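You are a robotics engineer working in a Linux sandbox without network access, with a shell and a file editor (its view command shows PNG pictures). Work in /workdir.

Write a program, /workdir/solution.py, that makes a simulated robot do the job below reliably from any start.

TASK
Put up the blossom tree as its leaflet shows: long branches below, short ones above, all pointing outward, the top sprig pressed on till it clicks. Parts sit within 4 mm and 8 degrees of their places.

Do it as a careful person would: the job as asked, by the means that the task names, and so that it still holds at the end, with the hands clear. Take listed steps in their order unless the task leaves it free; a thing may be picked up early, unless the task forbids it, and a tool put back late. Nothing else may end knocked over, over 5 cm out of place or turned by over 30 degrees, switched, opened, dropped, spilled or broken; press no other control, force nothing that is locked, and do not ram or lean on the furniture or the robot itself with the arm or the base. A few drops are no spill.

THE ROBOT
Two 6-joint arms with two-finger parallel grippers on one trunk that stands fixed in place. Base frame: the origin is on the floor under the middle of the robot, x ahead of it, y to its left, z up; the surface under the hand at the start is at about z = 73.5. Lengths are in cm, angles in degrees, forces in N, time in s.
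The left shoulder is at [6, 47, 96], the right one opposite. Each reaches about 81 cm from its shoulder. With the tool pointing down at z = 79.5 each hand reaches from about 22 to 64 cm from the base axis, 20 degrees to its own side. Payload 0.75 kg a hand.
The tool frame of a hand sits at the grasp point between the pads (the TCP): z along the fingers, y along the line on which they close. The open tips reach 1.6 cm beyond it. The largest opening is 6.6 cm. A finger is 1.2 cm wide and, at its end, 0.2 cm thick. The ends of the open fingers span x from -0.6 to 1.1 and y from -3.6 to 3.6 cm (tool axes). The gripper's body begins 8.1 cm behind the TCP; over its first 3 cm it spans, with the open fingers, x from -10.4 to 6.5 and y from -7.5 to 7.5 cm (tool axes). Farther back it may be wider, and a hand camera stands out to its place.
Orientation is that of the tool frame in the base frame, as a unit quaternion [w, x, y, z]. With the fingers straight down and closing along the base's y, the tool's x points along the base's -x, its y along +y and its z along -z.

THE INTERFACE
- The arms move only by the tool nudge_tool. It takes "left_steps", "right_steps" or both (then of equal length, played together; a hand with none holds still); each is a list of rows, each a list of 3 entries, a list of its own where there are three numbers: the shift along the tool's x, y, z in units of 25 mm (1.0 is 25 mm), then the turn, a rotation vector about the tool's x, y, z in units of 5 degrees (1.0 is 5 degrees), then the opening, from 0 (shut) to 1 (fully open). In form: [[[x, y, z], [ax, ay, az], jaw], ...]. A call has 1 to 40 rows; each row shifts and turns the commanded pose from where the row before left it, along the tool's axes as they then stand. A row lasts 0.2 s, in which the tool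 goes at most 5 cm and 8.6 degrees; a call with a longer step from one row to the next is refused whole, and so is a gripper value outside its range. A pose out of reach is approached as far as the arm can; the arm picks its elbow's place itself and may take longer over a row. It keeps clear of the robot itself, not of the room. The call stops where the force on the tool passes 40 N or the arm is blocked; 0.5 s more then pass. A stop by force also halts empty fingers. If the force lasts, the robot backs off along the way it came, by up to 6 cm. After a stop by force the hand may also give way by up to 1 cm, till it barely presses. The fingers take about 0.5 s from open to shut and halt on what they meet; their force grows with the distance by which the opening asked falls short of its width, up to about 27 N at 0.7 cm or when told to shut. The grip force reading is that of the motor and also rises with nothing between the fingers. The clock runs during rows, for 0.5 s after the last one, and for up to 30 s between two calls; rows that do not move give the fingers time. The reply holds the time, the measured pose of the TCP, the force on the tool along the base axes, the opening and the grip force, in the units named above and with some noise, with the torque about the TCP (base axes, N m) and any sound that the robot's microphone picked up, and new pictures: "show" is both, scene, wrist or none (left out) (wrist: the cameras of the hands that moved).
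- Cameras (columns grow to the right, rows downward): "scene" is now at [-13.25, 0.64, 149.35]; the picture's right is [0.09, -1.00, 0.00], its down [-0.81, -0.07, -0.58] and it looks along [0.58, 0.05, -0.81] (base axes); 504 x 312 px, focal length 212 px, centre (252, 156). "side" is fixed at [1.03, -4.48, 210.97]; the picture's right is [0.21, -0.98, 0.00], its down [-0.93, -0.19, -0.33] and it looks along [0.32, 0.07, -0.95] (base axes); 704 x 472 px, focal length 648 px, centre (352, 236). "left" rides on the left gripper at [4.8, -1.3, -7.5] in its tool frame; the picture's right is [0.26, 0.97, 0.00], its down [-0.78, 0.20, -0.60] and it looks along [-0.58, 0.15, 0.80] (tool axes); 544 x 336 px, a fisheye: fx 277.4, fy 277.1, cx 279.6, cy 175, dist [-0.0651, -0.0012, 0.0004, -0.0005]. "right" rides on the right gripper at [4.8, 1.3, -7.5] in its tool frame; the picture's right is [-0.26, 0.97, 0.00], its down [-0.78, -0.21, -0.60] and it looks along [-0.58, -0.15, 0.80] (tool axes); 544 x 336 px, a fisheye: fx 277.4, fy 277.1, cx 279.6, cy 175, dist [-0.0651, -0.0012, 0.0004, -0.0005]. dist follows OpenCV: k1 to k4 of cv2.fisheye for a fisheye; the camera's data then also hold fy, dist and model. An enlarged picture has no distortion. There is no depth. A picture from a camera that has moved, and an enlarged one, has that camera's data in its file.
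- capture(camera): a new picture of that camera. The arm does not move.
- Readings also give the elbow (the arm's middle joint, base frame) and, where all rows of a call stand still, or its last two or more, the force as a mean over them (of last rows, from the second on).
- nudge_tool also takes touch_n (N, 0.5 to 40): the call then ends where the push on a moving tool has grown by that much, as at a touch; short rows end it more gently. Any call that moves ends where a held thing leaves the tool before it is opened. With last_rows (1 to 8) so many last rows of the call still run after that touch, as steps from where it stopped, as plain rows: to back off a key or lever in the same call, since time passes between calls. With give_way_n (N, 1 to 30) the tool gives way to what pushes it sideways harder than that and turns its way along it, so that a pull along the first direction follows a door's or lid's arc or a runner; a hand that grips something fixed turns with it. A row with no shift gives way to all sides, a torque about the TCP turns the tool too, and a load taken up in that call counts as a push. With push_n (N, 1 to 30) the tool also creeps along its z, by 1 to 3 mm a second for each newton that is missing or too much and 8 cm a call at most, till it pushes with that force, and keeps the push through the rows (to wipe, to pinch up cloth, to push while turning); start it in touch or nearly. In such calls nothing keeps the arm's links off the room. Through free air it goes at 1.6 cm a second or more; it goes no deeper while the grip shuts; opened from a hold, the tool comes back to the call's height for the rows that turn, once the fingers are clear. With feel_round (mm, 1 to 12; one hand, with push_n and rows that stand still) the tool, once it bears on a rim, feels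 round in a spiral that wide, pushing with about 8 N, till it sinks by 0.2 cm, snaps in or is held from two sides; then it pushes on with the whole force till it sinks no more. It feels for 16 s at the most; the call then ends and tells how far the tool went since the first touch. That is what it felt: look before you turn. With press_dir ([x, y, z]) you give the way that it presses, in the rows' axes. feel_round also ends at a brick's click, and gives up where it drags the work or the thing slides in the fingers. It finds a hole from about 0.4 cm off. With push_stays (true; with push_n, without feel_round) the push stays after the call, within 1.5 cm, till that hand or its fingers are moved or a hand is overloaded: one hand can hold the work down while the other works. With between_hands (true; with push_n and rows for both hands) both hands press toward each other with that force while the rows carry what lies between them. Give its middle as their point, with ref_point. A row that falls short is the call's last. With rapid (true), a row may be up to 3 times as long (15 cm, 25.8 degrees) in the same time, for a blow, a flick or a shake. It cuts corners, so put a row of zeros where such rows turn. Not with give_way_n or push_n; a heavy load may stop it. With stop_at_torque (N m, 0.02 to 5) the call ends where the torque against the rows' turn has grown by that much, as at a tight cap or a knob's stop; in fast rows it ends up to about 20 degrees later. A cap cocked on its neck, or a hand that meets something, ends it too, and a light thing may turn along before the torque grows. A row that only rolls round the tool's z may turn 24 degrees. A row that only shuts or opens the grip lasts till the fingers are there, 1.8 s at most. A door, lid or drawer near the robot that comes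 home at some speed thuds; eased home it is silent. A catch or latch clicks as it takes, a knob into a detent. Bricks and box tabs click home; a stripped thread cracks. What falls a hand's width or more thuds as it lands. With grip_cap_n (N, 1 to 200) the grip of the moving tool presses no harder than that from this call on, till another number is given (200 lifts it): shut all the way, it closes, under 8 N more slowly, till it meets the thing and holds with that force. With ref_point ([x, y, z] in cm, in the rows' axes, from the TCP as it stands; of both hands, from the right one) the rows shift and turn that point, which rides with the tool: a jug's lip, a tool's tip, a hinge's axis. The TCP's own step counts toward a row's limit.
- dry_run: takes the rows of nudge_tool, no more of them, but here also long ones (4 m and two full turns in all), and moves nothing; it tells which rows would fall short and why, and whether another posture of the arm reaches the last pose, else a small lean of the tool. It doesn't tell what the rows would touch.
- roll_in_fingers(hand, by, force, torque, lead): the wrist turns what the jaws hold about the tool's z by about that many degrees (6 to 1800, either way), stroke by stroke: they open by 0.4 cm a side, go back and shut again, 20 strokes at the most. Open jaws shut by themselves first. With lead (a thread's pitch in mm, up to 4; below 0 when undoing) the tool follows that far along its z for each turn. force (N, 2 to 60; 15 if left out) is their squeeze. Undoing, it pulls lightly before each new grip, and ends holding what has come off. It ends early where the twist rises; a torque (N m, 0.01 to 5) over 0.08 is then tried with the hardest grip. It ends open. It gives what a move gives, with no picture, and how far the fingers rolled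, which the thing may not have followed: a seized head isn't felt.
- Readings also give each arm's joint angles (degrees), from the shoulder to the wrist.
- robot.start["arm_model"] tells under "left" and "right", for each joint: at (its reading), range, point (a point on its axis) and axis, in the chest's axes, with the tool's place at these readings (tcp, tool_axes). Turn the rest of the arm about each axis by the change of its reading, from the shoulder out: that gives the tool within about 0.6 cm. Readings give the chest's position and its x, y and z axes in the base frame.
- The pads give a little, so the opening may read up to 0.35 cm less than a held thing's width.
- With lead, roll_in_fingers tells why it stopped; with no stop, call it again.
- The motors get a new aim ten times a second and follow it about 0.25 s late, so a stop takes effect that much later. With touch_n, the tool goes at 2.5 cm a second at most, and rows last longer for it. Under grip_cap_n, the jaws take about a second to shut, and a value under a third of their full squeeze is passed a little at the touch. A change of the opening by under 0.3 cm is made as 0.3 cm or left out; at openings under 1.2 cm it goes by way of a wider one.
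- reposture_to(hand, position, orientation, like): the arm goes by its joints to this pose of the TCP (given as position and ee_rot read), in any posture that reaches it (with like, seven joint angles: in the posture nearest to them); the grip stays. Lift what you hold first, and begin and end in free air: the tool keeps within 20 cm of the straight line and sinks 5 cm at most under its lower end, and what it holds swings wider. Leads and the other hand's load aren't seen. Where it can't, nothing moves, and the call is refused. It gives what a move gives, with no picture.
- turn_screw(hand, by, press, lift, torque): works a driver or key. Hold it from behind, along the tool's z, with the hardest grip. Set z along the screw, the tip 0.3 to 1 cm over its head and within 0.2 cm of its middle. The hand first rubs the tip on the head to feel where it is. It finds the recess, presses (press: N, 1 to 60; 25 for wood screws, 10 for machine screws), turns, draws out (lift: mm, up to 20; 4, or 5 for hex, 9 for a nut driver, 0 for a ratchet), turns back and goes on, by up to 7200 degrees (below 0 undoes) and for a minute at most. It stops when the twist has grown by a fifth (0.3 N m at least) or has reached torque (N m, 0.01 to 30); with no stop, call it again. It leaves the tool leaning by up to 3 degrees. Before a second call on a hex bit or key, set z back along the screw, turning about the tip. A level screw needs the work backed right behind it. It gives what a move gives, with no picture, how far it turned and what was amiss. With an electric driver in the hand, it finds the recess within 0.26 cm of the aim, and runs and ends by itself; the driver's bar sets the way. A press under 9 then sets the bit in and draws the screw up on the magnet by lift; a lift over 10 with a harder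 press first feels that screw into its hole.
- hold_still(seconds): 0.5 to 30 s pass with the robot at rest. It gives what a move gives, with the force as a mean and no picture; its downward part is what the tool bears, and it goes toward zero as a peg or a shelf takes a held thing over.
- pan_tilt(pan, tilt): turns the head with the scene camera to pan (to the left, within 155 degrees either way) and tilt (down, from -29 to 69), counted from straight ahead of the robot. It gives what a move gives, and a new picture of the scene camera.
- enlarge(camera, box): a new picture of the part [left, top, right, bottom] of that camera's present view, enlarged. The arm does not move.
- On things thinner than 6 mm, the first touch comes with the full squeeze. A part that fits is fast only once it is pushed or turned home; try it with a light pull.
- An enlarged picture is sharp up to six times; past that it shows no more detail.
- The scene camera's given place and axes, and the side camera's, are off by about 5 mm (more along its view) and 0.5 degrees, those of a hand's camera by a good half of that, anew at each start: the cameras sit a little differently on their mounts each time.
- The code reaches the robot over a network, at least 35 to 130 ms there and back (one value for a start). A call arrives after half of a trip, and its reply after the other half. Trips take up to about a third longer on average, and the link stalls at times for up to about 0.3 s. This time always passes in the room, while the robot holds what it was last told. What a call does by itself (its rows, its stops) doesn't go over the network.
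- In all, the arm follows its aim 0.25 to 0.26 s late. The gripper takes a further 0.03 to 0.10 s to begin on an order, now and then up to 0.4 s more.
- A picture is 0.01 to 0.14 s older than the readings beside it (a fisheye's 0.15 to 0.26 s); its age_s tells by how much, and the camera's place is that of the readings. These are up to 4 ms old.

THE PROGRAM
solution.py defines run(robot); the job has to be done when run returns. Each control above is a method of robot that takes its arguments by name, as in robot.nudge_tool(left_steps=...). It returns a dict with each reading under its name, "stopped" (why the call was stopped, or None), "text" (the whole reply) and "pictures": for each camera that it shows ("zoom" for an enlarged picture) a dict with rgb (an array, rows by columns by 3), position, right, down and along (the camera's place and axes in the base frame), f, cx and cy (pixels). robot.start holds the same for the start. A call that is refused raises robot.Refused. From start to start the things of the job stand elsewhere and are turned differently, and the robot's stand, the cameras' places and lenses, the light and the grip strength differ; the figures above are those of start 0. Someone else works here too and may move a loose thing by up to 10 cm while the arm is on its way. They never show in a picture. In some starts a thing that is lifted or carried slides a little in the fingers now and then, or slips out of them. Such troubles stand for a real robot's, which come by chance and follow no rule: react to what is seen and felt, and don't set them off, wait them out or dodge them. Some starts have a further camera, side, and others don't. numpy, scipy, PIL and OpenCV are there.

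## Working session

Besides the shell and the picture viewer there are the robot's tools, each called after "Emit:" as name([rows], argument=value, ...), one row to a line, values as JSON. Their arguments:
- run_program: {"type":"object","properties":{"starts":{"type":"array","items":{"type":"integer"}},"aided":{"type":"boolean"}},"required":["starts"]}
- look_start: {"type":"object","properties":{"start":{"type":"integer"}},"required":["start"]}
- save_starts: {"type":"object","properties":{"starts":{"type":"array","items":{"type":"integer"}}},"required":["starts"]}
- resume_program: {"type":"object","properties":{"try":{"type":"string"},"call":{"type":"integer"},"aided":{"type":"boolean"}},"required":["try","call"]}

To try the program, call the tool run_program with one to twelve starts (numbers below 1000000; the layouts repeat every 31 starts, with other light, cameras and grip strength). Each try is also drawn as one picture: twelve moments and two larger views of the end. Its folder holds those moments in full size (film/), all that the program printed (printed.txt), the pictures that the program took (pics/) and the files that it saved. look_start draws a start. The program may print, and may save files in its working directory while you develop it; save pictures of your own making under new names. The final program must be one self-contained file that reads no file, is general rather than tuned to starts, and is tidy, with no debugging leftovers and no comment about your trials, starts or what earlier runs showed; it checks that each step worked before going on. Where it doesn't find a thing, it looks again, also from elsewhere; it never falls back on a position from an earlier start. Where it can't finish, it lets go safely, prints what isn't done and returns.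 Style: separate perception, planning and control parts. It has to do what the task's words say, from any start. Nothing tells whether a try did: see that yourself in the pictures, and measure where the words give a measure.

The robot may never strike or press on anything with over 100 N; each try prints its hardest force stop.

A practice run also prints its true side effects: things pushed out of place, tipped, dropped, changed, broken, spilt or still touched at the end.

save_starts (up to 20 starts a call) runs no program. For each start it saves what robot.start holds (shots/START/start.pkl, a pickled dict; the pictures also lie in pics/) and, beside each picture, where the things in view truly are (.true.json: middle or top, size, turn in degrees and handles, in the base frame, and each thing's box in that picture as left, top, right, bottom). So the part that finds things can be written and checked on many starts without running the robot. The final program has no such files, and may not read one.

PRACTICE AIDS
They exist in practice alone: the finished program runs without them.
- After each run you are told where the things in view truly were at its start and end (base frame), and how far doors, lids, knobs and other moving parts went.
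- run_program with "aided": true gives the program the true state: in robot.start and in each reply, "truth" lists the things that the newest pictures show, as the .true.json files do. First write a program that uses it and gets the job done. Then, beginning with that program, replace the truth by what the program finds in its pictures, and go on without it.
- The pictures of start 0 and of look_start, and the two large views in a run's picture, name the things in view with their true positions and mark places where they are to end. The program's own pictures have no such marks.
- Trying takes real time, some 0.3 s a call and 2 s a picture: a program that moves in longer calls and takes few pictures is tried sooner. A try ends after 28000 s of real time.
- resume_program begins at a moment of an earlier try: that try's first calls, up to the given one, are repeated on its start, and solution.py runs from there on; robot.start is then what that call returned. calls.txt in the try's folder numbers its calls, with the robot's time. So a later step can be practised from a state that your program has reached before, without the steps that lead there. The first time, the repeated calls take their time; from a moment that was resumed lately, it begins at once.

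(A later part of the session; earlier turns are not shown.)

```bash
cd /workdir; cat src/g_world.py src/h_motion.py src/i_grasps.py
```

```text
from f_vision import *

SHOT_SLACK, SEATED = spread(0.03, 0.1), (0.3, 6.0)
TABLE = Shape([block([0, -40, TABLE_TOP - BOARD_TOP - 5], [36, 90, 5]), block([45, 0, 40], [12, 120, 60])])
ROBOT = Shape([block([-12, 0, 70], [30, 70, 13.5]), block([-10, 0, 110], [12, 18, 40], 2)])


def twists(F, point):
    """How a point moves and turns for each small step of the frame F along and about its own axes."""
    R = F[:3, :3]
    return np.block([[R, np.cross(R.T, point - F[:3, 3]).T], [np.zeros((3, 3)), R]])


class Body:
    """One thing of the kit, lying in the room or held in a hand."""

    def __init__(self, model):
        self.model = self.form = model
        self.hand, self.grasp, self.sure, self.failures = None, None, False, 0


class Belief:
    """An extended Kalman filter over the joints' offsets, the cameras' mounts and the things' poses."""

    def __init__(self):
        self.value, self.cov = {}, np.zeros((0, 0))
        for hand in HANDS:
            self.put(("joints", hand), np.zeros(6), np.radians([1.5, 1.5, 1.5, 2.5, 2.5, 2.5]))
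            self.put(hand, np.eye(4), spread(0.3, 0.4))
        self.put("scene", np.eye(4), spread([0.5, 0.5, 1.0], 0.5))

    def copy(self):
        twin = Belief.__new__(Belief)
        twin.value, twin.cov = dict(self.value), self.cov.copy()
        return twin

    def span(self, key):
        first = 6 * list(self.value).index(key)
        return slice(first, first + 6)

    def put(self, key, value, sigma):
        """Set a part of the state anew; a body's doubt is about its middle, in the axes of the room or of its hand."""
        if key not in self.value:
            self.cov = np.pad(self.cov, (0, 6))
        self.value[key] = value
        at = self.span(key)
        self.cov[at], self.cov[:, at] = 0, 0
        self.loosen(key, sigma)

    def loosen(self, key, sigma, pivot=None):
        """Add doubt; a body may turn about a point of its own."""
        at, L = self.span(key), np.eye(6)
        if pivot is not None:
            L = twists(pose(p=apply(self.value[key], pivot)), apply(self.value[key], key.model.shape.middle))
        self.cov[at, at] += (L * np.square(sigma)) @ L.T

    def drop(self, key):
        at = self.span(key)
        self.cov = np.delete(np.delete(self.cov, at, 0), at, 1)
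        del self.value[key]

    def nudge(self, step):
        for key, s in zip(list(self.value), step.reshape(-1, 6)):
            T = self.value[key]
            if isinstance(key, Body):
                self.value[key] = moved(T, s, apply(T, key.model.shape.middle))
            else:
                self.value[key] = T + s if T.ndim == 1 else T @ pose(rot(s[3:]), s[:3])

    def tool(self, hand, joints):
        return forward(hand, joints[hand] + self.value["joints", hand])

    def camera(self, view):
        base = self.tool(view.camera, view.joints) @ camera_mount(view.camera) if view.camera in HANDS else view.given
        return base @ self.value[view.camera] @ self.value.get(view, np.eye(4))

    def place(self, body, joints):
        return self.value[body] if body.hand is None else self.tool(body.hand, joints) @ self.value[body]

    def swing(self, body, joints, point):
        """How a point that rides on the body moves and turns in the room with each part of the state."""
        middle, A = apply(self.place(body, joints), body.model.shape.middle), np.zeros((6, len(self.cov)))
        A[:, self.span(body)] = twists(pose(self.tool(body.hand, joints)[:3, :3] if body.hand else None, middle), point)
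        if body.hand:
            A[:, self.span(("joints", body.hand))] = jacobian(body.hand, joints[body.hand] + self.value["joints", body.hand], point)
        return A

    def sway(self, view, body):
        """The same for the body's middle as the view's camera sees it."""
        middle = apply(self.place(body, view.joints), body.model.shape.middle)
        A = self.swing(body, view.joints, middle)
        for key in (view.camera, view):
            if key in self.value:
                A[:, self.span(key)] = -twists(self.camera(view), middle)
        if view.camera in HANDS:
            A[:, self.span(("joints", view.camera))] -= jacobian(view.camera, view.joints[view.camera] + self.value["joints", view.camera], middle)
        return A

    def doubt(self, A):
        """The size, in cm and in degrees, of the error of a pose that changes with the state as A tells."""
        variance = np.diag(A @ self.cov @ A.T)
        return np.sqrt(variance[:3].sum()), np.degrees(np.sqrt(variance[3:].sum()))

    def hand_to(self, body, hand, joints):
        """From now on the body rides in that hand, or rests in the room."""
        T, at = self.place(body, joints), self.span(body)
        middle, F = apply(T, body.model.shape.middle), np.eye(len(self.cov))
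        F[at] = self.swing(body, joints, middle)
        if hand:
            tool = self.tool(hand, joints)
            F[at, self.span(("joints", hand))] -= jacobian(hand, joints[hand] + self.value["joints", hand], middle)
            F[at], T = np.kron(np.eye(2), tool[:3, :3].T) @ F[at], inv(tool) @ T
        self.value[body], self.cov, body.hand = T, F @ self.cov @ F.T, hand
        self.loosen(body, spread(0.02, 0.1))

    def trace(self, pairs, guesses, reaches=(0.2, 0.12, 0.08)):
        """Fit outlines for pairs of (view, body, test of what hides it), starting from guessed poses of the bodies.

        Returns the new belief, and for each pair the lengths of edge matched and open to view."""
        new = self.copy()
        views = list(dict.fromkeys(pair[0] for pair in pairs))
        for view in views:
            new.put(view, np.eye(4), SHOT_SLACK)
        prior, total = np.linalg.inv(new.cov), np.zeros(len(new.cov))
        for reach in (None, *reaches):
            marks = [reach and view.edges(body.form, inv(new.camera(view)) @ new.place(body, view.joints), reach, hides) for view, body, hides in pairs]
            for _ in range(3):
                H, g, lengths = prior.copy(), prior @ total, []
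                for (view, body, _), mark in zip(pairs, marks):
                    camera, T = new.camera(view), new.place(body, view.joints)
                    if reach:
                        h, slope, length = edge_terms(view, camera, T, body.model, mark, reach)
                        lengths.append(length)
                    else:
                        goal, middle = camera @ inv(self.camera(view)) @ guesses[body], body.model.shape.middle
                        h = np.diag(spread(0.02, 0.2) ** -2)
                        slope = h @ np.r_[apply(T, middle) - apply(goal, middle), rotvec(T[:3, :3] @ goal[:3, :3].T)]
                    A = new.sway(view, body)
                    H, g = H + A.T @ h @ A, g + A.T @ slope
                step = -np.linalg.solve(H, g)
                new.nudge(step)
                total += step
        new.cov = np.linalg.inv(H)
        for view in views:
            new.drop(view)
        return new, np.array(lengths)


class Room:
    """All that is known: the belief, the things, how far the tree is built, and the arms' latest readings."""

    def __init__(self):
        self.belief, self.joints, self.openings = Belief(), {}, {}
        self.board, self.pot, self.trunk = Body(BOARD), Body(POT), Body(TRUNK)
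        self.parts, self.mounted, self.planted, self.clicked = [], {}, False, False

    def known(self, body):
        return body in self.belief.value

    def place(self, body):
        return self.belief.place(body, self.joints)

    def middle(self, body):
        return apply(self.place(body), body.model.shape.middle)

    def posture(self, hand):
        return self.joints[hand] + self.belief.value["joints", hand]

    def tool(self, hand):
        return forward(hand, self.posture(hand))

    def load(self, hand):
        return next((body for body in [self.trunk] + self.parts if body.hand == hand), None)

    def held(self):
        return self.load("left") or self.load("right")

    def loose(self):
        return [part for part in self.parts if part.hand is None]

    def host(self, model):
        return self.pot if model is TRUNK else self.trunk

    def due(self):
        """The kind of part that the leaflet asks for next; None once the tree stands."""
        return next((model for index, (model, _) in enumerate(PLACES) if index not in self.mounted), None) if self.planted else TRUNK

    def missing(self):
        """The kinds of which fewer have been made out than the tree needs."""
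        wanted = [model for index, (model, _) in enumerate(PLACES) if index not in self.mounted]
        lacking = {model for model in wanted if sum(part.sure and part.model is model for part in self.parts) < wanted.count(model)}
        return lacking | {body.model for body in (self.pot, self.trunk) if not self.known(body)}

    def sits(self, body, host, seat):
        """Whether a thing has been let go and rests in that seat."""
        T = inv(self.place(host)) @ self.place(body)
        far, angle = apart(T, seat)
        return body.hand is None and far < SEATED[0] and (tilt_of(T) if body.model is SPRIG else angle) < SEATED[1]

    def book(self):
        """Count the things as done that are known to sit in their places."""
        if self.known(self.pot) and self.known(self.trunk):
            self.planted = self.planted or any(self.sits(self.trunk, self.pot, seat) for seat in TRUNK_SEATS)
            for index, (model, seat) in enumerate(PLACES):
                for part in self.loose():
                    if self.planted and part.sure and part.model is model and self.sits(part, self.trunk, seat) and (self.clicked or model is not SPRIG):
                        self.mounted[index] = inv(self.place(self.trunk)) @ self.place(part)
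                        self.forget(part)

    def add(self, model, T, sigma):
        self.parts.append(Body(model))
        self.belief.put(self.parts[-1], T, sigma)
        return self.parts[-1]

    def forget(self, body):
        if self.known(body):
            self.belief.drop(body)
        body.hand, body.sure, self.parts = None, False, [part for part in self.parts if part is not body]

    def things(self, without=(), joints=None):
        """Shapes and poses of the kit."""
        bodies = [body for body in [self.pot, self.trunk] + self.parts if self.known(body) and body not in without]
        things = [(body.model.shape, self.belief.place(body, joints or self.joints)) for body in bodies]
        if self.known(self.trunk) and "mounted" not in without:
            things += [(PLACES[index][0].shape, self.place(self.trunk) @ seat) for index, seat in self.mounted.items()]
        return things

    def furniture(self, sunk=0.0):
        board = self.place(self.board)
        return [(BOARD.shape, board @ shift(z=-sunk)), (TABLE, board @ shift(z=-sunk)), (BLOCKS, board), (LEAFLET, board), (ROBOT, np.eye(4))]

    def hands(self, hands=HANDS, joints=None, openings=None):
        return [(gripper((openings or self.openings)[hand]), self.belief.tool(hand, joints or self.joints)) for hand in hands]

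    def limbs(self, hands=HANDS):
        return self.hands(hands) + [(arm_shape(hand, self.posture(hand)), np.eye(4)) for hand in hands]

    def obstacles(self, hand, without=()):
        return self.things([self.load(hand), *without]) + self.furniture() + self.limbs([OTHER[hand]])

    def floor_gap(self, model, T):
        """Height of the lowest point over the pot, the board or the table, for each pose of a stack."""
        balls = carry(inv(self.place(self.board)) @ T, model.shape.balls)
        floor = np.where((np.abs(balls[..., :2]) < BOARD_HALF).all(-1), 0, TABLE_TOP - BOARD_TOP)
        if model is not POT and self.known(self.pot):
            floor[(np.abs(apply(inv(self.place(self.pot)) @ T, model.shape.balls[:, :3])[..., :2]) < 5).all(-1)] = MOSS_TOP
        return (balls[..., 2] - balls[..., 3] - floor).min(-1)
from g_world import *

SAFE_GAP = 2.0
LEVERS = np.array([50.0, 45.0, 40.0, 14.0, 20.0, 10.0])


class Setback(Exception):
    """A step did not go as planned; the job goes on from a fresh look."""


def travel(a, b):
    """Rough length, in cm, of the move between two sets of joint angles."""
    return np.linalg.norm((np.asarray(b) - a) * LEVERS, axis=-1)


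class Reach:
    """One arm, with what it carries, among obstacles."""

    def __init__(self, hand, things, opening, load=None, bounds=None, margin=0.0):
        self.hand, self.things, self.bounds = hand, things, bounds
        self.shape = gripper(opening)
        self.balls = self.shape.balls if load is None else np.r_[self.shape.balls, load]
        self.rear = self.balls[(self.balls[:, 2] > -14) & (np.hypot(*self.balls[:, :2].T) > 4.5)]
        self.balls = self.balls + [0, 0, 0, margin]

    def tool_gap(self, T, enough=SAFE_GAP):
        return clearance(self.things, carry(T, self.balls), enough)

    def arm_gap(self, q, enough=SAFE_GAP):
        links, rear = arm_balls(self.hand, q), carry(forward(self.hand, q), self.rear)
        between = np.linalg.norm(links[..., :-1, None, :3] - rear[..., None, :, :3], axis=-1)
        own = (between - links[..., :-1, None, 3] - rear[..., None, :, 3]).min((-1, -2))
        return np.minimum(clearance(self.things, links, enough), own)

    def gap(self, q, enough=SAFE_GAP):
        T = forward(self.hand, q)
        gap = np.minimum(self.tool_gap(T, enough), self.arm_gap(q, enough))
        return gap if self.bounds is None else np.minimum(gap, self.bounds(T))

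    def route(self, start, goal):
        """Joint-space waypoints from start to goal that keep clear of everything."""
        ends = np.array([start, goal])
        floors = self.gap(ends) - 0.1

        def free(a, b):
            if (min(abs(a[4]), abs(b[4])) < 0.2 or a[4] * b[4] < 0) and abs(a[3] - b[3]) > 0.2 + 1.6 * abs(a[4] - b[4]):
                return False
            q = np.linspace(a, b, 2 + int(travel(a, b) / 1.5))
            need = np.minimum(SAFE_GAP - 0.01, (floors + 0.1 * travel(q[:, None], ends)).min(1))
            return all((self.gap(q[part]) >= need[part]).all() for part in (slice(2, None, 5), slice(None)) if len(q[part]))

        if free(start, goal):
            return [start, goal]
        raised = [nearest_posture(self.hand, shift(z=up) @ forward(self.hand, q) @ shift(z=-back), q)
                  for up, back in ((6, 4), (0, 8), (14, 6), (10, 14)) for q in ends]
        trees = [[(start, None)], [(goal, None)]]
        for attempt in range(400):
            if attempt < len(raised):
                side, target = attempt % 2, raised[attempt]
            else:
                side = attempt % 2
                centre = raised[RANDOM.integers(len(raised))] if attempt % 3 else np.mean(raised[-2:], 0)
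                target = centre + RANDOM.normal(size=6) * RANDOM.choice([3, 8, 16]) / LEVERS
            if not in_range(target) or self.gap(target) < min(SAFE_GAP - 0.01, floors[side] + 0.5):
                continue
            links = [None, None]
            for s in (side, 1 - side):
                order = np.argsort(travel(np.array([node[0] for node in trees[s]]), target))
                links[s] = next((trees[s][i] for i in order[:2] if free(trees[s][i][0], target)), None)
            if links[0] and links[1]:
                return straighten(lineage(links[0])[::-1] + [target] + lineage(links[1]), free)
            for s in (0, 1):
                if links[s]:
                    trees[s].append((target, links[s]))
        return None

    def viewpoints(self, now, points, scenery, used=(), distance=(15, 24), rise=(25, 85), count=2500):
        """Postures, best first, from which the hand's camera sees the points, and from a new side."""
        target, mount = points.mean(0), camera_mount(self.hand)
        toward = (spin(2, RANDOM.uniform(-np.pi, np.pi, count)) @ spin(1, np.radians(RANDOM.uniform(*rise, count))))
        C = np.tile(np.eye(4), (count, 1, 1))
        C[:, :3, :3] = (toward @ spin(1, np.pi / 2) @ spin(2, RANDOM.uniform(-np.pi, np.pi, count))
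                        @ spin(0, RANDOM.uniform(-0.45, 0.15, count)) @ spin(1, RANDOM.uniform(-0.35, 0.35, count)))
        C[:, :3, 3] = target - toward[..., 0] * RANDOM.uniform(*distance, (count, 1))
        q = inverse(self.hand, C @ inv(mount)).reshape(-1, 6)
        side = np.repeat(-toward[..., 0], 2, 0)
        cost = travel(now, q) / 60 + 0.5 * (np.abs(q[:, 4]) < 0.3)
        for direction in used:
            cost += 3 * np.maximum(0.9 - np.arccos(np.clip(side @ direction, -1, 1)), 0)
        order = np.flatnonzero(in_range(q))
        order, found = order[np.argsort(cost[order])], []
        for part in np.array_split(order, 1 + len(order) // 150):
            found += list(part[self.gap(q[part]) > SAFE_GAP - 0.01]) if len(part) else []
            if len(found) >= 70:
                break
        if not found:
            return []
        T = forward(self.hand, q[found])
        seen = in_sight(scenery, (T @ mount)[:, :3, 3], points) & in_sight([(self.shape, np.eye(4))], mount[:3, 3], apply(inv(T), points))
        return list(q[found][np.argsort(cost[found] - 4 * seen.mean(1))[:4]])


def lineage(node):
    return [] if node is None else [node[0]] + lineage(node[1])


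def straighten(path, free):
    for last in range(len(path) - 1, 1, -1):
        if free(path[0], path[last]):
            return [path[0]] + straighten(path[last:], free)
    return path if len(path) < 3 else [path[0]] + straighten(path[1:], free)


def line(hand, q, goal, step=0.6):
    """Joint angles along the straight way of the tool from the posture q to the pose goal."""
    T = forward(hand, q)
    far, angle = apart(T, goal)
    path = [q]
    for t in np.linspace(0, 1, 2 + int(max(far / step, angle / 3)))[1:]:
        path.append(nearest_posture(hand, blend(T, goal, t), path[-1]))
from h_motion import *

PLAY, BACK = 1.3, 4.5
ROUND, SQUARE, ACROSS = range(0, 180, 15), (0, 90), (0,)


def padded(opening):
    """Balls that fill a hand, with a margin that grows from the fingertips to its body."""
    balls = gripper(opening).balls.copy()
    balls[:, 3] += np.clip(-0.07 * balls[:, 2], 0, 0.5)
    return balls


class Grasp(NamedTuple):
    """A way to hold a thing; a rough one, by the blossoms, only serves to lay it down elsewhere."""
    tool: np.ndarray
    width: float
    point: np.ndarray
    site: int = 0
    cost: float = 0.0
    rough: bool = False


def own_gap(model, grasp):
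    """How far a part stays from the hand that comes up to it and shuts, where it is not to be touched."""
    part = carry(inv(grasp.tool), model.shape.balls)
    coming = np.concatenate([part + [0, 0, back, 0] for back in (0, 1.5, 3)])
    gap = (gripper(grasp.width + PLAY).distance(coming[:, :3]) - coming[:, 3]).min()
    return gap if grasp.rough or gap < 0 else min(gap, (gripper(grasp.width + 0.5).distance(part[:, :3]) - part[:, 3]).min() + 0.25)


class Grasps:
    """All the ways to hold one kind of part: as a list, and each of their fields as an array."""

    def __init__(self, model, sites, crowns):
        sites = [(*site, False) for site in sites]
        sites += [(point, axis, width, (30, 60, 90), (1.3, 0.6), 9.0, True) for point in crowns for axis in CROWN_AXES for width in (3.3, 5.3)]
        self.each = []
        for site, (point, axis, width, azimuths, depths, drawback, rough) in enumerate(sites):
            for azimuth, lean, depth in grid(azimuths, range(0, 360, 30 if rough else 15), depths):
                G = frame(point, axis, [1, 0.01, 0.01]) @ turn(2, azimuth) @ turn(1, lean) @ shift(z=depth - 1.6)
                grasp = Grasp(G, width, np.array(point, float), site, drawback + 0.8 * (depths[0] - depth), rough)
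                gap = own_gap(model, grasp)
                if gap > 0.1:
                    self.each += [grasp._replace(tool=tool, cost=grasp.cost + 2 * max(0.45 - gap, 0)) for tool in (G, G @ turn(2, 180))]
        self.tool, self.width, self.point, self.site, self.cost, self.rough = (np.array(column) for column in zip(*self.each))
        self.firm = (~self.rough).sum()

    def beside(self, G, width, wanted):
        """Drawback of each wanted firm grasp while another hand holds the part with G; infinite where the hands would meet."""
        cost, other = np.full(self.firm, np.inf), [(gripper(width + 0.6 * PLAY), G)]
        wanted = np.flatnonzero(wanted & (self.tool[:self.firm, :3, 2] @ G[:3, 2] < 0.6))
        for own in np.unique(self.width[wanted]):
            rows = wanted[self.width[wanted] == own]
            gap = clearance(other, carry(self.tool[rows], padded(own + PLAY)), 1.0)
            cost[rows] = np.where(gap > 0.3, 2.5 * (1 - gap) ** 2, np.inf)
        return cost

    @cached_property
    def pairs(self):
        """The same for every two firm grasps."""
        cost = np.array([self.beside(grasp.tool, grasp.width, self.site[:self.firm] > grasp.site) for grasp in self.each[:self.firm]], np.float32)
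        return np.minimum(cost, cost.T)


CROWN_AXES = [[0, 0, 1], [0, 0, -1], [0, 1, 0], [0.8, 0.6, 0]]


@lru_cache(maxsize=None)
def grasps_for(model):
    """Each site has a point, an axis, a width, the azimuths of the closing line, depths for the fingertips and a drawback."""
    peg = ([0, 0, -1.3], UP, 0.8, SQUARE, (0.6,), 0.3)
    knob = ([0, 0, 1.3], UP, 1.4, ACROSS, (0.8, 0.4), 0.0)
    sites = {"long": [knob, peg, ([1.7, 0, 1.73], [1, 0, 0.09], 1.04, ROUND, (0.6,), 0.7), ([3.0, 0, 1.94], [1, 0, 0.33], 0.97, ROUND, (0.55,), 1.2)],
             "short": [knob, peg, ([1.65, 0, 1.9], [1, 0, 0.45], 1.0, ROUND, (0.6, 0.35), 0.9)],
             "sprig": [([0, 0, 1.2], UP, CAP_WIDTH, ROUND, (0.9, 0.55), 0.0)],
             "trunk": [([0, 0, 14.6], UP, 2.15, ROUND, (0.9,), 0.0), ([0, 0, 1.3], UP, 1.6, SQUARE, (0.9,), 1.0)]
             + [(apply(T, [0, 0, -1]), UP, 1.46, (45, 135), (0.8,), 1.5) for T in SOCKETS[:4]]}
    crowns = {"long": [[7.0, 0.1, 4.0]], "short": [[4.1, 0.1, 4.1]], "sprig": [[0, 0, 5.3]], "trunk": []}
    return Grasps(model, sites[model.name], crowns[model.name])


def rim_grasps():
    """The ways to pinch the pot's rim, with the inner fingertip just on the moss."""
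    points = [(turn(2, yaw) @ shift(along, 5.62, MOSS_TOP - 0.1)) for yaw in range(0, 360, 90) for along in (-3, 0, 3)]
    return [Grasp(T @ shift(z=0.6 * abs(np.sin(np.radians(lean)))) @ turn(1, 180 + lean) @ turn(2, flip) @ shift(z=-1.6), 0.45, T[:3, 3])
            for T in points for lean in range(-60, 61, 15) for flip in (0, 180)]
```

```bash
cd /workdir; cat src/j_eyes.py src/k_control.py
```

```text
from g_world import *

HEAD_PAN, HEAD_TILT, TILE = -3, 50, (105, 65)
GOOD_MATCH = 0.55
LEAST_EDGE = {"pot": 25, "trunk": 20, "long": 4.5, "short": 4.0, "sprig": 2.5}
AT_REST = spread([0.06, 0.06, 0.03], 0.6)


class Eyes:
    """Takes pictures, and finds and follows the things of the kit in them."""

    def __init__(self, robot, room):
        self.robot, self.room = robot, room
        self.lenses = {camera: robot.start["pictures"][camera] for camera in HANDS}
        self.tints = {camera: [] for camera in (*HANDS, "scene")}

    def turn_head(self, pan=0.0, tilt=0.0):
        self.lenses["scene"] = self.robot.pan_tilt(pan=HEAD_PAN + pan, tilt=HEAD_TILT + tilt)["pictures"]["scene"]

    def eye(self, camera):
        lens, room = self.lenses[camera], self.room
        base = room.tool(camera) @ camera_mount(camera) if camera in HANDS else frame(lens["position"], lens["along"], lens["right"])
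        return base @ room.belief.value[camera]

    def spots(self, camera, points):
        """Where points lie in the camera's plain picture."""
        lens, X = self.lenses[camera], apply(inv(self.eye(camera)), points)
        radius = np.hypot(X[:, 0], X[:, 1]) + 1e-9
        angle = np.minimum(np.arctan2(radius, X[:, 2]), 1.4)
        bent = angle * (1 + lens["dist"][0] * angle ** 2 + lens["dist"][1] * angle ** 4) if camera in HANDS else np.tan(angle)
        return [lens["cx"], lens["cy"]] + X[:, :2] * (lens["f"] * bent / radius)[:, None]

    def enlarge(self, camera, box):
        return self.robot.enlarge(camera=camera, box=[int(edge) for edge in box])["pictures"]["zoom"]

    def view(self, camera, picture, distance):
        tint = board_tint(picture["rgb"])
        self.tints[camera] += [] if tint is None else [tint]
        tint = np.median(self.tints[camera] or self.tints["scene"] or [BOARD_TINT], 0)
        return View(picture, camera, tint, distance, dict(self.room.joints), dict(self.room.openings))

    def shoot(self, camera, centre, radius):
        """An enlarged view of a ball of the room, in a list; empty if the camera does not face it."""
        eye, size = self.eye(camera), np.array(self.lenses[camera]["rgb"].shape[1::-1])
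        distance = apply(inv(eye), centre)[2]
        if distance < 3:
            return []
        spots = self.spots(camera, apply(frame(centre, centre - eye[:3, 3], eye[:3, 0]), circle(radius, 0)))
        rim = [60, 0] if camera in HANDS else [0, 0]
        low, high = np.maximum(spots.min(0), rim), np.minimum(spots.max(0), size - rim)
        if (high - low).min() < 20:
            return []
        return [self.view(camera, self.enlarge(camera, np.r_[low, high]), distance)]

    def panorama(self):
        """The whole table in one sharp view, joined from enlarged tiles of the scene camera."""
        spots = self.spots("scene", grid([22, 82], [-48, 40], [74, 84]))
        low, high = np.maximum(spots.min(0), 0), np.minimum(spots.max(0), self.lenses["scene"]["rgb"].shape[1::-1])
        corners = grid(*[np.linspace(a, b - size, int(np.ceil((b - a) / (size - 1)))).astype(int) for a, b, size in zip(low, high, TILE)])
        tiles = [self.enlarge("scene", np.r_[corner, corner + TILE]) for corner in corners]
        centres = np.array([[tile["cx"], tile["cy"]] for tile in tiles])
        centre = centres.max(0)
        size = (centre - centres.min(0) + tiles[0]["rgb"].shape[1::-1]).astype(int)
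        rgb = np.zeros((size[1], size[0], 3), np.uint8)
        for tile, offset in zip(tiles, centre - centres):
            cv2.warpAffine(tile["rgb"], np.c_[np.eye(2), offset], size.tolist(), rgb, cv2.INTER_LINEAR, cv2.BORDER_TRANSPARENT)
        return self.view("scene", {**tiles[0], "rgb": rgb, "cx": centre[0], "cy": centre[1]}, 98)

    def shots(self, views):
        return [(view, self.room.belief.camera(view)) for view in views]

    def fronts(self, view, without):
        """What may stand in front of a thing in this view."""
        return self.room.things(without, view.joints) + self.room.hands(HANDS, view.joints, view.openings)

    def screens(self, views, without):
        return [view.screen(self.fronts(view, without) + [(BLOCKS, self.room.place(self.room.board))], camera) for view, camera in self.shots(views)]

    def best_fit(self, views, guesses, screens, prior=None):
        """Of guesses (model, pose), the one whose edges and colours suit best: score, model, pose, and edge lengths."""
        shots, fits = self.shots(views), []
        for model, T in guesses:
            T, (matched, open_) = snap(model, shots, T, screens)
            score = agreement(model, shots, T[None], 0.15)[0] + 0.5 * matched - 0.15 * open_ + (prior or self.gravity(model))(T[None])[0]
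            fits.append((score, model, T, np.array([matched, open_])))
        return max(fits, key=lambda fit: fit[0])

    def near(self, belief, views, body, screens):
        """The best pose for a body within its doubt."""
        model, T = body.form, belief.place(body, views[-1].joints)
        middle, A = apply(T, model.shape.middle), belief.sway(views[-1], body)
        doubt = A @ belief.cov @ A.T + np.diag(spread(0.06, 0.4) ** 2)
        firmness = np.linalg.inv(doubt)

        def prior(poses):
            d = np.c_[apply(poses, [model.shape.middle])[:, 0] - middle, rotvec(poses[:, :3, :3] @ T[:3, :3].T)]
            return -0.4 * np.sqrt(np.einsum("ni,ij,nj->n", d, firmness, d) + 4)

        fit = self.best_fit(views, [(model, T)], screens, prior)
        if fit[3][0] < 0.78 * fit[3][1]:
            for view, camera in self.shots(views):
                view.uncover()
                view.cover(self.fronts(view, [body]), camera, apply(inv(camera), middle)[2] - 1, -0.05)
            steps = RANDOM.multivariate_normal(np.zeros(6), doubt, 2000) * RANDOM.uniform(0, 2, (2000, 1))
            poses = jiggle(np.repeat(T[None], len(steps), 0), model.shape.middle, steps)
            poses, _ = climb(model, self.shots(views), poses, prior, np.minimum(np.sqrt(np.diag(doubt)), spread(0.5, 9)), 15)
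            fit = max(fit, self.best_fit(views, [(model, guess) for guess in poses[:3]], screens, prior), key=lambda fit: fit[0])
        return fit[2]

    def observe(self, views, *bodies):
        """Refine the poses of bodies from views; returns those that were found where they were thought to be."""
        room = self.room
        if not views:
            return []
        for body in bodies:
            squashed = body.model is SPRIG and body.hand and room.openings[body.hand] < CAP_WIDTH - 0.2
            body.form = SPRIG.squeezed(room.belief.value[body][1, :3], (room.openings[body.hand] + 0.12) / CAP_WIDTH) if squashed else body.model
        screens = {body: self.screens(views, [body]) for body in bodies}
        guesses = {body: self.near(room.belief, views, body, screens[body]) for body in bodies}
        pairs = [(view, body, hides) for body in bodies for view, hides in zip(views, screens[body])]
        while pairs:
            belief, lengths = room.belief.trace(pairs, guesses)
            good = (lengths[:, 0] > 0.35 * lengths[:, 1]) & (lengths[:, 0] > 1)
            for body in bodies:
                own = np.array([pair[1] is body for pair in pairs])
                matched, open_ = lengths[own].sum(0)
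                good &= ~own | (matched > max(GOOD_MATCH * open_, LEAST_EDGE[body.model.name]))
            if good.all():
                room.belief = belief
                break
            pairs = [pair for pair, keep in zip(pairs, good) if keep]
        return [body for body in bodies if any(pair[1] is body for pair in pairs)]

    def track(self, views, doubts):
        """Observe bodies that may each have moved by some doubt, or by much more if need be; True if all were seen."""
        before = self.room.belief
        seen = list(doubts)
        for _ in range(2):
            self.room.belief = before.copy()
            for body, sigma in doubts.items():
                self.room.belief.loosen(body, sigma * (1 if body in seen else 4), body.grasp.point if body.hand else None)
            seen = self.observe(views, *doubts)
            if len(seen) == len(doubts):
                return True
        return False

    def presence(self, views, body):
        """How much of the body (cm2) the colours show where it is thought to be, less what they show to be otherwise."""
        self.clear_known(views, [body])
        return agreement(body.model, self.shots(views), self.room.place(body)[None], 0.15)[0] if views else 0.0

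    def check_tree(self, views):
        """Strike off the mounted parts that the colours show to be gone."""
        room = self.room
        for index, seat in list(room.mounted.items()):
            del room.mounted[index]
            part = room.add(PLACES[index][0], room.place(room.trunk) @ seat, AT_REST)
            if self.presence(views, part) > -2:
                room.mounted[index] = seat
            room.forget(part)

    def find_board(self, view):
        t, (x, y) = np.linspace(-1, 1, 14), BOARD_HALF
        rim = np.r_[np.c_[np.full(14, -x), y * t], np.c_[25 * t - 6, np.full(14, y)], np.c_[25 * t - 6, np.full(14, -y)]]
        outward = np.repeat([[-1, 0], [0, 1], [0, -1]], 14, 0)
        X = np.r_[np.c_[rim - outward, np.zeros(len(rim))], np.c_[rim + 1.2 * outward, np.full(len(rim), TABLE_TOP - BOARD_TOP)]]
        poses = upright(grid(np.arange(46, 76, 0.7), np.arange(-22, 16, 0.7), [BOARD_TOP], np.arange(-7.5, 8, 1.5)))
        contrast = view.blurred(view.layer("board") - view.layer("table") - view.layer("bark"), 0.7)
        seen = view.read(contrast[None], 0, view.pixel(apply(inv(self.room.belief.camera(view)) @ poses, X)))
        score = seen[:, :len(rim)].mean(1) - seen[:, len(rim):].mean(1)
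        if score.max() > 0.6:
            board, T = self.room.board, poses[score.argmax()]
            self.room.belief.put(board, T, spread([1, 1, 0.02], [0.02, 0.02, 1]))
            self.room.belief, _ = self.room.belief.trace([(view, board, None)], {board: T}, (1, 0.6, 0.3, 0.2))

    def field(self, heights):
        """Points of a grid over the board and the table round it, outside the leaflet."""
        X = grid(np.arange(-37, 22, 0.5), np.arange(-48, 45, 0.5), heights)
        return apply(self.room.place(self.room.board), X[(X[:, 0] < 10) | (np.abs(X[:, 1]) > 21)])

    def resting(self, model, turns, spot, eye):
        """Poses that rest on the board with the model's coloured part where the eye sees the spot."""
        T, balls, heart = turns.copy(), carry(turns, model.shape.balls), apply(turns, [model.heart])[:, 0]
        height = BOARD_TOP - 0.2 - (balls[..., 2] - balls[..., 3]).min(-1) + heart[:, 2]
        T[:, :3, 3] = eye + (spot - eye) * ((height - eye[2]) / (spot[2] - eye[2]))[:, None] - heart
        return T

    def gravity(self, model):
        def prior(T):
            gap = 0 * T[:, 0, 0] if model is TRUNK and self.room.planted else self.room.floor_gap(model, T)
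            return -3 * np.maximum(-gap - 0.3, 0) - 1.5 * np.clip(gap - 0.3, 0, 3)
        return prior

    def clear_known(self, views, without=()):
        for view, camera in self.shots(views):
            view.uncover()
            view.cover(self.fronts(view, without) + [(LEAFLET, self.room.place(self.room.board))], camera)

    def adopt(self, views, body, fit, sigma):
        """Take a fitted pose for the body's, if its edges bear that out."""
        _, _, T, (matched, open_) = fit
        self.room.belief.put(body, T, sigma)
        return matched > GOOD_MATCH * open_ and bool(self.observe(views, body))

    def find_pot(self, views):
        pot, shots = self.room.pot, self.shots(views)
        self.room.forget(pot)
        self.clear_known(views)
        for spot in patches(shots, "moss", self.field([MOSS_TOP]), 3, 2):
            around = np.arange(-3, 3.1, 0.5)
            poses = upright(grid(spot[0] + around, spot[1] + around, [BOARD_TOP], np.arange(-45, 45, 5)))
            poses, _ = climb(POT, shots, poses, lambda T: 0, spread([0.5, 0.5, 0], [0, 0, 6]), 15)
            fit = self.best_fit(views, [(POT, T) for T in poses[:2]], self.screens(views, [pot]))
            level = upright([[*fit[2][:2, 3], BOARD_TOP, yaw_of(fit[2])]])[0]
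            if self.adopt(views, pot, (0, POT, level, fit[3]), spread([0.6, 0.6, 0.03], [0.1, 0.1, 4])):
                return
        self.room.forget(pot)

    def trunk_guesses(self, shots):
        """Likely poses of the trunk, standing or lying, where its sockets show."""
        spots = patches(shots, "socket", self.field([3, 6, 9, 12] if len(shots) > 1 else [8]), 0.7, 7)
        if not spots:
            return []
        spot, around, poses = np.median(spots, 0), np.arange(-4, 4.1, 1), []
        standing, lying = np.array([turn(2, yaw) for yaw in range(0, 360, 8)]), all_turns()[np.abs(all_turns()[:, 2, 2]) < 0.6]
        for turns, offsets in ((standing, around), (lying, around[1::2])):
            resting = self.resting(TRUNK, turns, spot, shots[0][1][:3, 3])
            poses += list(climb(TRUNK, shots, np.concatenate([shift(x, y) @ resting for x, y in grid(offsets, offsets)]), self.gravity(TRUNK))[0][:2])
        poses = np.array([climb(TRUNK, shots, (T @ turn(2, 90 * k))[None], self.gravity(TRUNK), keep=6)[0][0] for T in poses for k in range(4)])
        return poses[np.argsort(-agreement(TRUNK, shots, poses, 0.15))[:5]]

    def find_trunk(self, views):
        room = self.room
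        room.forget(room.trunk)
        for potted in [True] * (room.planted and room.known(room.pot)) + [False]:
            self.clear_known(views)
            poses = room.place(room.pot) @ np.array(TRUNK_SEATS) if potted else self.trunk_guesses(self.shots(views))
            if len(poses):
                fit = self.best_fit(views, [(TRUNK, T) for T in poses], self.screens(views, [room.trunk, "mounted"]))
                if self.adopt(views, room.trunk, fit, spread(0.5, 4)):
                    room.planted = potted
                    return
                room.forget(room.trunk)

    def hanging(self, point, spot):
        """Poses in all orientations with a point of the thing at the spot."""
        poses = all_turns().copy()
        poses[:, :3, 3] = spot - apply(poses, [point])[:, 0]
        return poses

    def blossom_guesses(self, shots, spot):
        """For each kind of part, likely poses with its blossoms at the spot."""
        guesses, stands = [], self.room.place(self.room.board) @ STANDS
        for model in (LONG, SHORT, SPRIG):
            poses = self.hanging(model.heart, spot) if len(shots) > 1 else self.resting(model, all_turns(), spot, shots[0][1][:3, 3])
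            guesses += [(model, T) for T in climb(model, shots, poses, self.gravity(model))[0][:3]]
            if model is not SPRIG:
                score = agreement(model, shots, stands, 0.4) - 99 * (np.linalg.norm(apply(stands, [model.heart])[:, 0] - spot, axis=1) > 8)
                guesses += [(model, stands[score.argmax()])] * int(score.max() > 0)
        return guesses

    def peg_guesses(self, shots, spot):
        poses = self.hanging([0, 0, -BRANCH_PEG / 2], spot)
        return [(model, T) for model in (LONG, SHORT) for T in climb(model, shots, poses, self.gravity(model), spread(0.2, 9))[0][:2]]

    def find_parts(self, views, centre=None, radius=7.5):
        """Find the loose parts that aren't known for sure: all from one far view, or those round a point from close views.

        A part is sure once close views bear its edges out, and for as long as no view's colours speak against it."""
        room, shots, close = self.room, self.shots(views), centre is not None
        for part in room.loose():
            part.sure = part.sure and self.presence(views, part) > -1
        old = [(part, room.place(part)) for part in room.loose() if not (part.sure or close and norm(room.middle(part) - centre) > radius)]
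        X = centre + grid(*[np.arange(-radius, radius, 0.5)] * 3) if close else self.field([2])
        X = X[(np.linalg.norm((X - centre)[:, :2], axis=1) < radius) & (X[:, 2] > TABLE_TOP)] if close else X
        lots, found = [[(part.model, T)] for part, T in old], []
        for part, _ in old:
            room.forget(part)
        for _ in range(2):
            self.clear_known(views)
            lots += [self.blossom_guesses(shots, spot) for spot in patches(shots, "bloom", X, 1.5, 3 if close else 12)]
            lots += [self.peg_guesses(shots, spot) for spot in patches(shots, "peg", X, 0.35, 2 * close)]
            screens = self.screens(views, [])
            for _, model, T, _ in sorted((self.best_fit(views, lot, screens) for lot in lots), key=lambda fit: -fit[0]):
                whole, blossoms = (agreement(model, shots, T[None], 0.15, paint)[0] for paint in (None, "bloom"))
                if whole > 1.5 and blossoms > 0.3 and clearance(room.things(), carry(T, model.shape.balls), 0) > -0.9:
                    found.append(room.add(model, T, spread(0.4, 6)))
                    for view, camera in shots:
                        view.cover([(model.shape, T)], camera)
            lots = []
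        for part, T in old:
            if agreement(part.model, shots, T[None], 0.15)[0] > -1 and clearance(room.things(), carry(T, part.model.shape.balls), 0) > -0.5:
                room.add(part.model, T, spread(0.4, 6))
        for part in found:
            part.sure = close and bool(self.observe(views, part))
from j_eyes import *
from i_grasps import *

# A joint rests off its command by a sag, and by a friction band against its last move; both grow with its load.
SAG, SAG_SLOPE = np.radians([0, -0.12, 0, 0, 0, 0]), np.radians([0, -0.85, -0.95, -5.8, -3.5, 0])
BAND, BAND_SLOPE = np.radians([0.23, 0.18, 0.2, 0.09, 0.07, 0.15]), np.radians([0, 0.37, 0.35, 0.8, 0.7, 0])
CARRIED = np.array([[1.2, 1, 1], [1.2, 1, 1], [0, 1, 1], [0, 0, 1], [0, 0, 1], [0, 0, 1]])
STICK = np.radians([0.1, 0.25, 0.3, 0.45, 0.45, 0.3])
STIFFNESS = np.array([60.0, 250.0, 200.0, 25.0, 40.0, 12.0]) * 100
MOST_EXTRA, FULL_GRIP, SOFT_GRIP = np.radians(1.2), 200, 9


class Link:
    """The robot's controls; it keeps what the robot hears, and turns a refusal into a setback."""

    def __init__(self, robot):
        self.robot, self.start, self.sounds = robot, robot.start, ""

    def __getattr__(self, control):
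        def call(**arguments):
            try:
                reply = getattr(self.robot, control)(**arguments)
            except self.robot.Refused as refusal:
                raise Setback(f"{control} was refused: {refusal}") from None
            self.sounds += "".join(text for text in reply["text"].splitlines() if text.startswith("heard"))
            return reply
        return call


def lag(hand, q):
    """The sag and the friction band of each joint."""
    T, axes, points = chain(hand, q)
    masses = np.stack([points[2], points[3], apply(T, [-1, 0, -12])])
    load = -(np.cross(axes[:, None], masses - points[:, None])[..., 2] * CARRIED).sum(1) / 100
    return SAG + SAG_SLOPE * load, BAND + BAND_SLOPE * np.abs(load)


class Arm:
    """Drives one arm in joint space, allowing for the sag and friction of its soft joints."""

    def __init__(self, robot, room, hand):
        self.robot, self.room, self.hand = robot, room, hand
        self.take(robot.start)
        self.asked, self.extra, self.aim, self.adrift = FULL_OPENING, np.zeros(6), self.read, True

    def take(self, reply):
        """Keep a reply's readings; the joint readings are refined by the finer reading of the position."""
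        for hand in HANDS:
            q = np.radians(np.delete(reply[hand + "_joint angles"], 2))
            tcp = forward(hand, q)[:3, 3]
            J = jacobian(hand, q, tcp)[:3]
            self.room.joints[hand] = q + J.T @ np.linalg.solve(J @ J.T + 400 * np.eye(3), reply[hand + "_position"] - tcp)
            self.room.openings[hand] = reply[hand + "_grip_width"]

    @property
    def read(self):
        return self.room.joints[self.hand]

    @property
    def q(self):
        return self.room.posture(self.hand)

    @property
    def tool(self):
        return self.room.tool(self.hand)

    def rows(self, aims, pace):
        """Rows of the robot's steps that lead the command through these joint angles."""
        rows, last = [], self.aim
        for aim in aims:
            count = 1 + int(np.abs(aim - last).max() / np.radians(11 * pace))
            while True:
                T = forward(self.hand, np.linspace(last, aim, count + 1))
                step = inv(T[:-1]) @ T[1:]
                turns = np.degrees(rotvec(step[:, :3, :3]))
                excess = max(np.linalg.norm(step[:, :3, 3], axis=1).max() / 4.0, np.linalg.norm(turns, axis=1).max() / 8.4) / pace
                if excess <= 1:
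                    break
                count = max(count + 1, int(count * excess))
            rows += [[(s[:3, 3] / 2.5).tolist(), (w / 5).tolist(), self.asked / FULL_OPENING] for s, w in zip(step, turns)]
            last = aim
        return rows

    def command(self, aims, pace=1.0, rest=0, **options):
        rows = self.rows(list(aims) + [aims[-1]] * rest, pace)
        for first in range(0, len(rows), 40):
            self.adrift, adrift = True, self.adrift
            reply = self.robot.nudge_tool(**{self.hand + "_steps": rows[first:first + 40]}, **options)
            self.take(reply)
            if reply["stopped"]:
                self.aim, self.extra = self.read + lag(self.hand, self.read)[0], np.zeros(6)
                raise Setback(f"the {self.hand} arm stopped: {reply['stopped']}")
            self.adrift = adrift
        self.aim = np.array(aims[-1])

    def learn(self, extra):
        """Correct the model of the joints' lag; too large a correction means that the command has drifted."""
        self.extra = np.clip(extra, -MOST_EXTRA, MOST_EXTRA)
        self.adrift = self.adrift or np.abs(extra).max() > 1.5 * MOST_EXTRA

    def follow(self, path, pace=1.0, rest=1, corners=False, free=True, force=None):
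        """Go through joint waypoints, the first being where the arm is; a force (point, vector) is led in on the way."""
        path, before = np.array(path) - self.room.belief.value["joints", self.hand], self.read
        count = len(path) - 1
        ahead = path[np.minimum(np.arange(count) + (1 if corners else 3), count)] - path[:-1]
        ahead[-1] = path[-1] - path[max(count - (1 if corners else 3), 0)]
        sense = np.clip(ahead / np.radians(0.06), -1, 1)
        sag, band = np.swapaxes([lag(self.hand, q) for q in path[1:]], 0, 1)
        aims = path[1:] + sag + sense * band + self.extra
        if force is not None:
            aims += np.linspace(0, 1, count + 1)[1:, None] * (force[1] @ jacobian(self.hand, self.q, force[0])[:3]) / STIFFNESS
        self.command(np.repeat(aims, 2, 0)[:-1] if corners else aims, pace, rest)
        if free:
            sag, band = lag(self.hand, self.read)
            sliding = (self.read - before) * np.trunc(sense[-1]) > np.radians(0.08)
            self.learn(np.where(sliding, self.aim - self.read - sag - sense[-1] * band, self.extra))

    def slide(self, goal, step=0.6, slack=1.0, **options):
        """Move the tool in a straight line; it has to end within `slack` of the goal."""
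        path = line(self.hand, self.q, goal, step)
        if apart(forward(self.hand, path[-1]), goal)[0] > 0.3 or not in_range(path[-1], 2) or np.abs(np.diff(path, axis=0)).max() > 0.3:
            raise Setback(f"the {self.hand} arm can't reach that far")
        self.follow(path, **options)
        if apart(self.tool, goal)[0] > slack:
            raise Setback(f"the {self.hand} hand was held up on its way")

    def settle(self, goal, away, point, tolerance):
        """Bring a point of the tool to where the goal has it: come up anew from the side `away`, allowing for the last miss."""
        target = nearest_posture(self.hand, goal, self.q)
        back = nearest_posture(self.hand, pose(p=0.3 * away) @ goal, target) - target
        target = target - self.room.belief.value["joints", self.hand]
        sense, (sag, band) = np.where(back < 0, 1, -1), lag(self.hand, target)
        wind = back - 2.2 * sense * (band + STICK)
        for _ in range(4):
            far, angle = apart(self.tool, goal, point)
            if far < tolerance and angle < 10 * tolerance:
                break
            self.command(target + sag + sense * band + self.extra + np.outer([1, 1, 0.64, 0.32, 0], wind), rest=1)
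            self.learn(self.extra + 0.7 * (target - self.read))

    def grip(self, opening, force=FULL_GRIP, rest=2):
        self.asked = min(opening, FULL_OPENING)
        self.command([self.aim], rest=rest + 5 * (force < FULL_GRIP), grip_cap_n=force)
        return self.room.openings[self.hand]

    def anchor(self):
        """Make the robot's command agree with ours again, where the arm is; only in free air."""
        self.aim, self.extra = self.read + lag(self.hand, self.read)[0], np.zeros(6)
        T, angles = forward(self.hand, self.aim), np.degrees(self.aim).tolist()
        quaternion = np.roll(Rotation.from_matrix(T[:3, :3]).as_quat(), 1)
        self.adrift = False
        with suppress(Setback):
            self.take(self.robot.reposture_to(hand=self.hand, position=T[:3, 3].tolist(), orientation=quaternion.tolist(),
                                              like=angles[:2] + [0.0] + angles[2:]))
```

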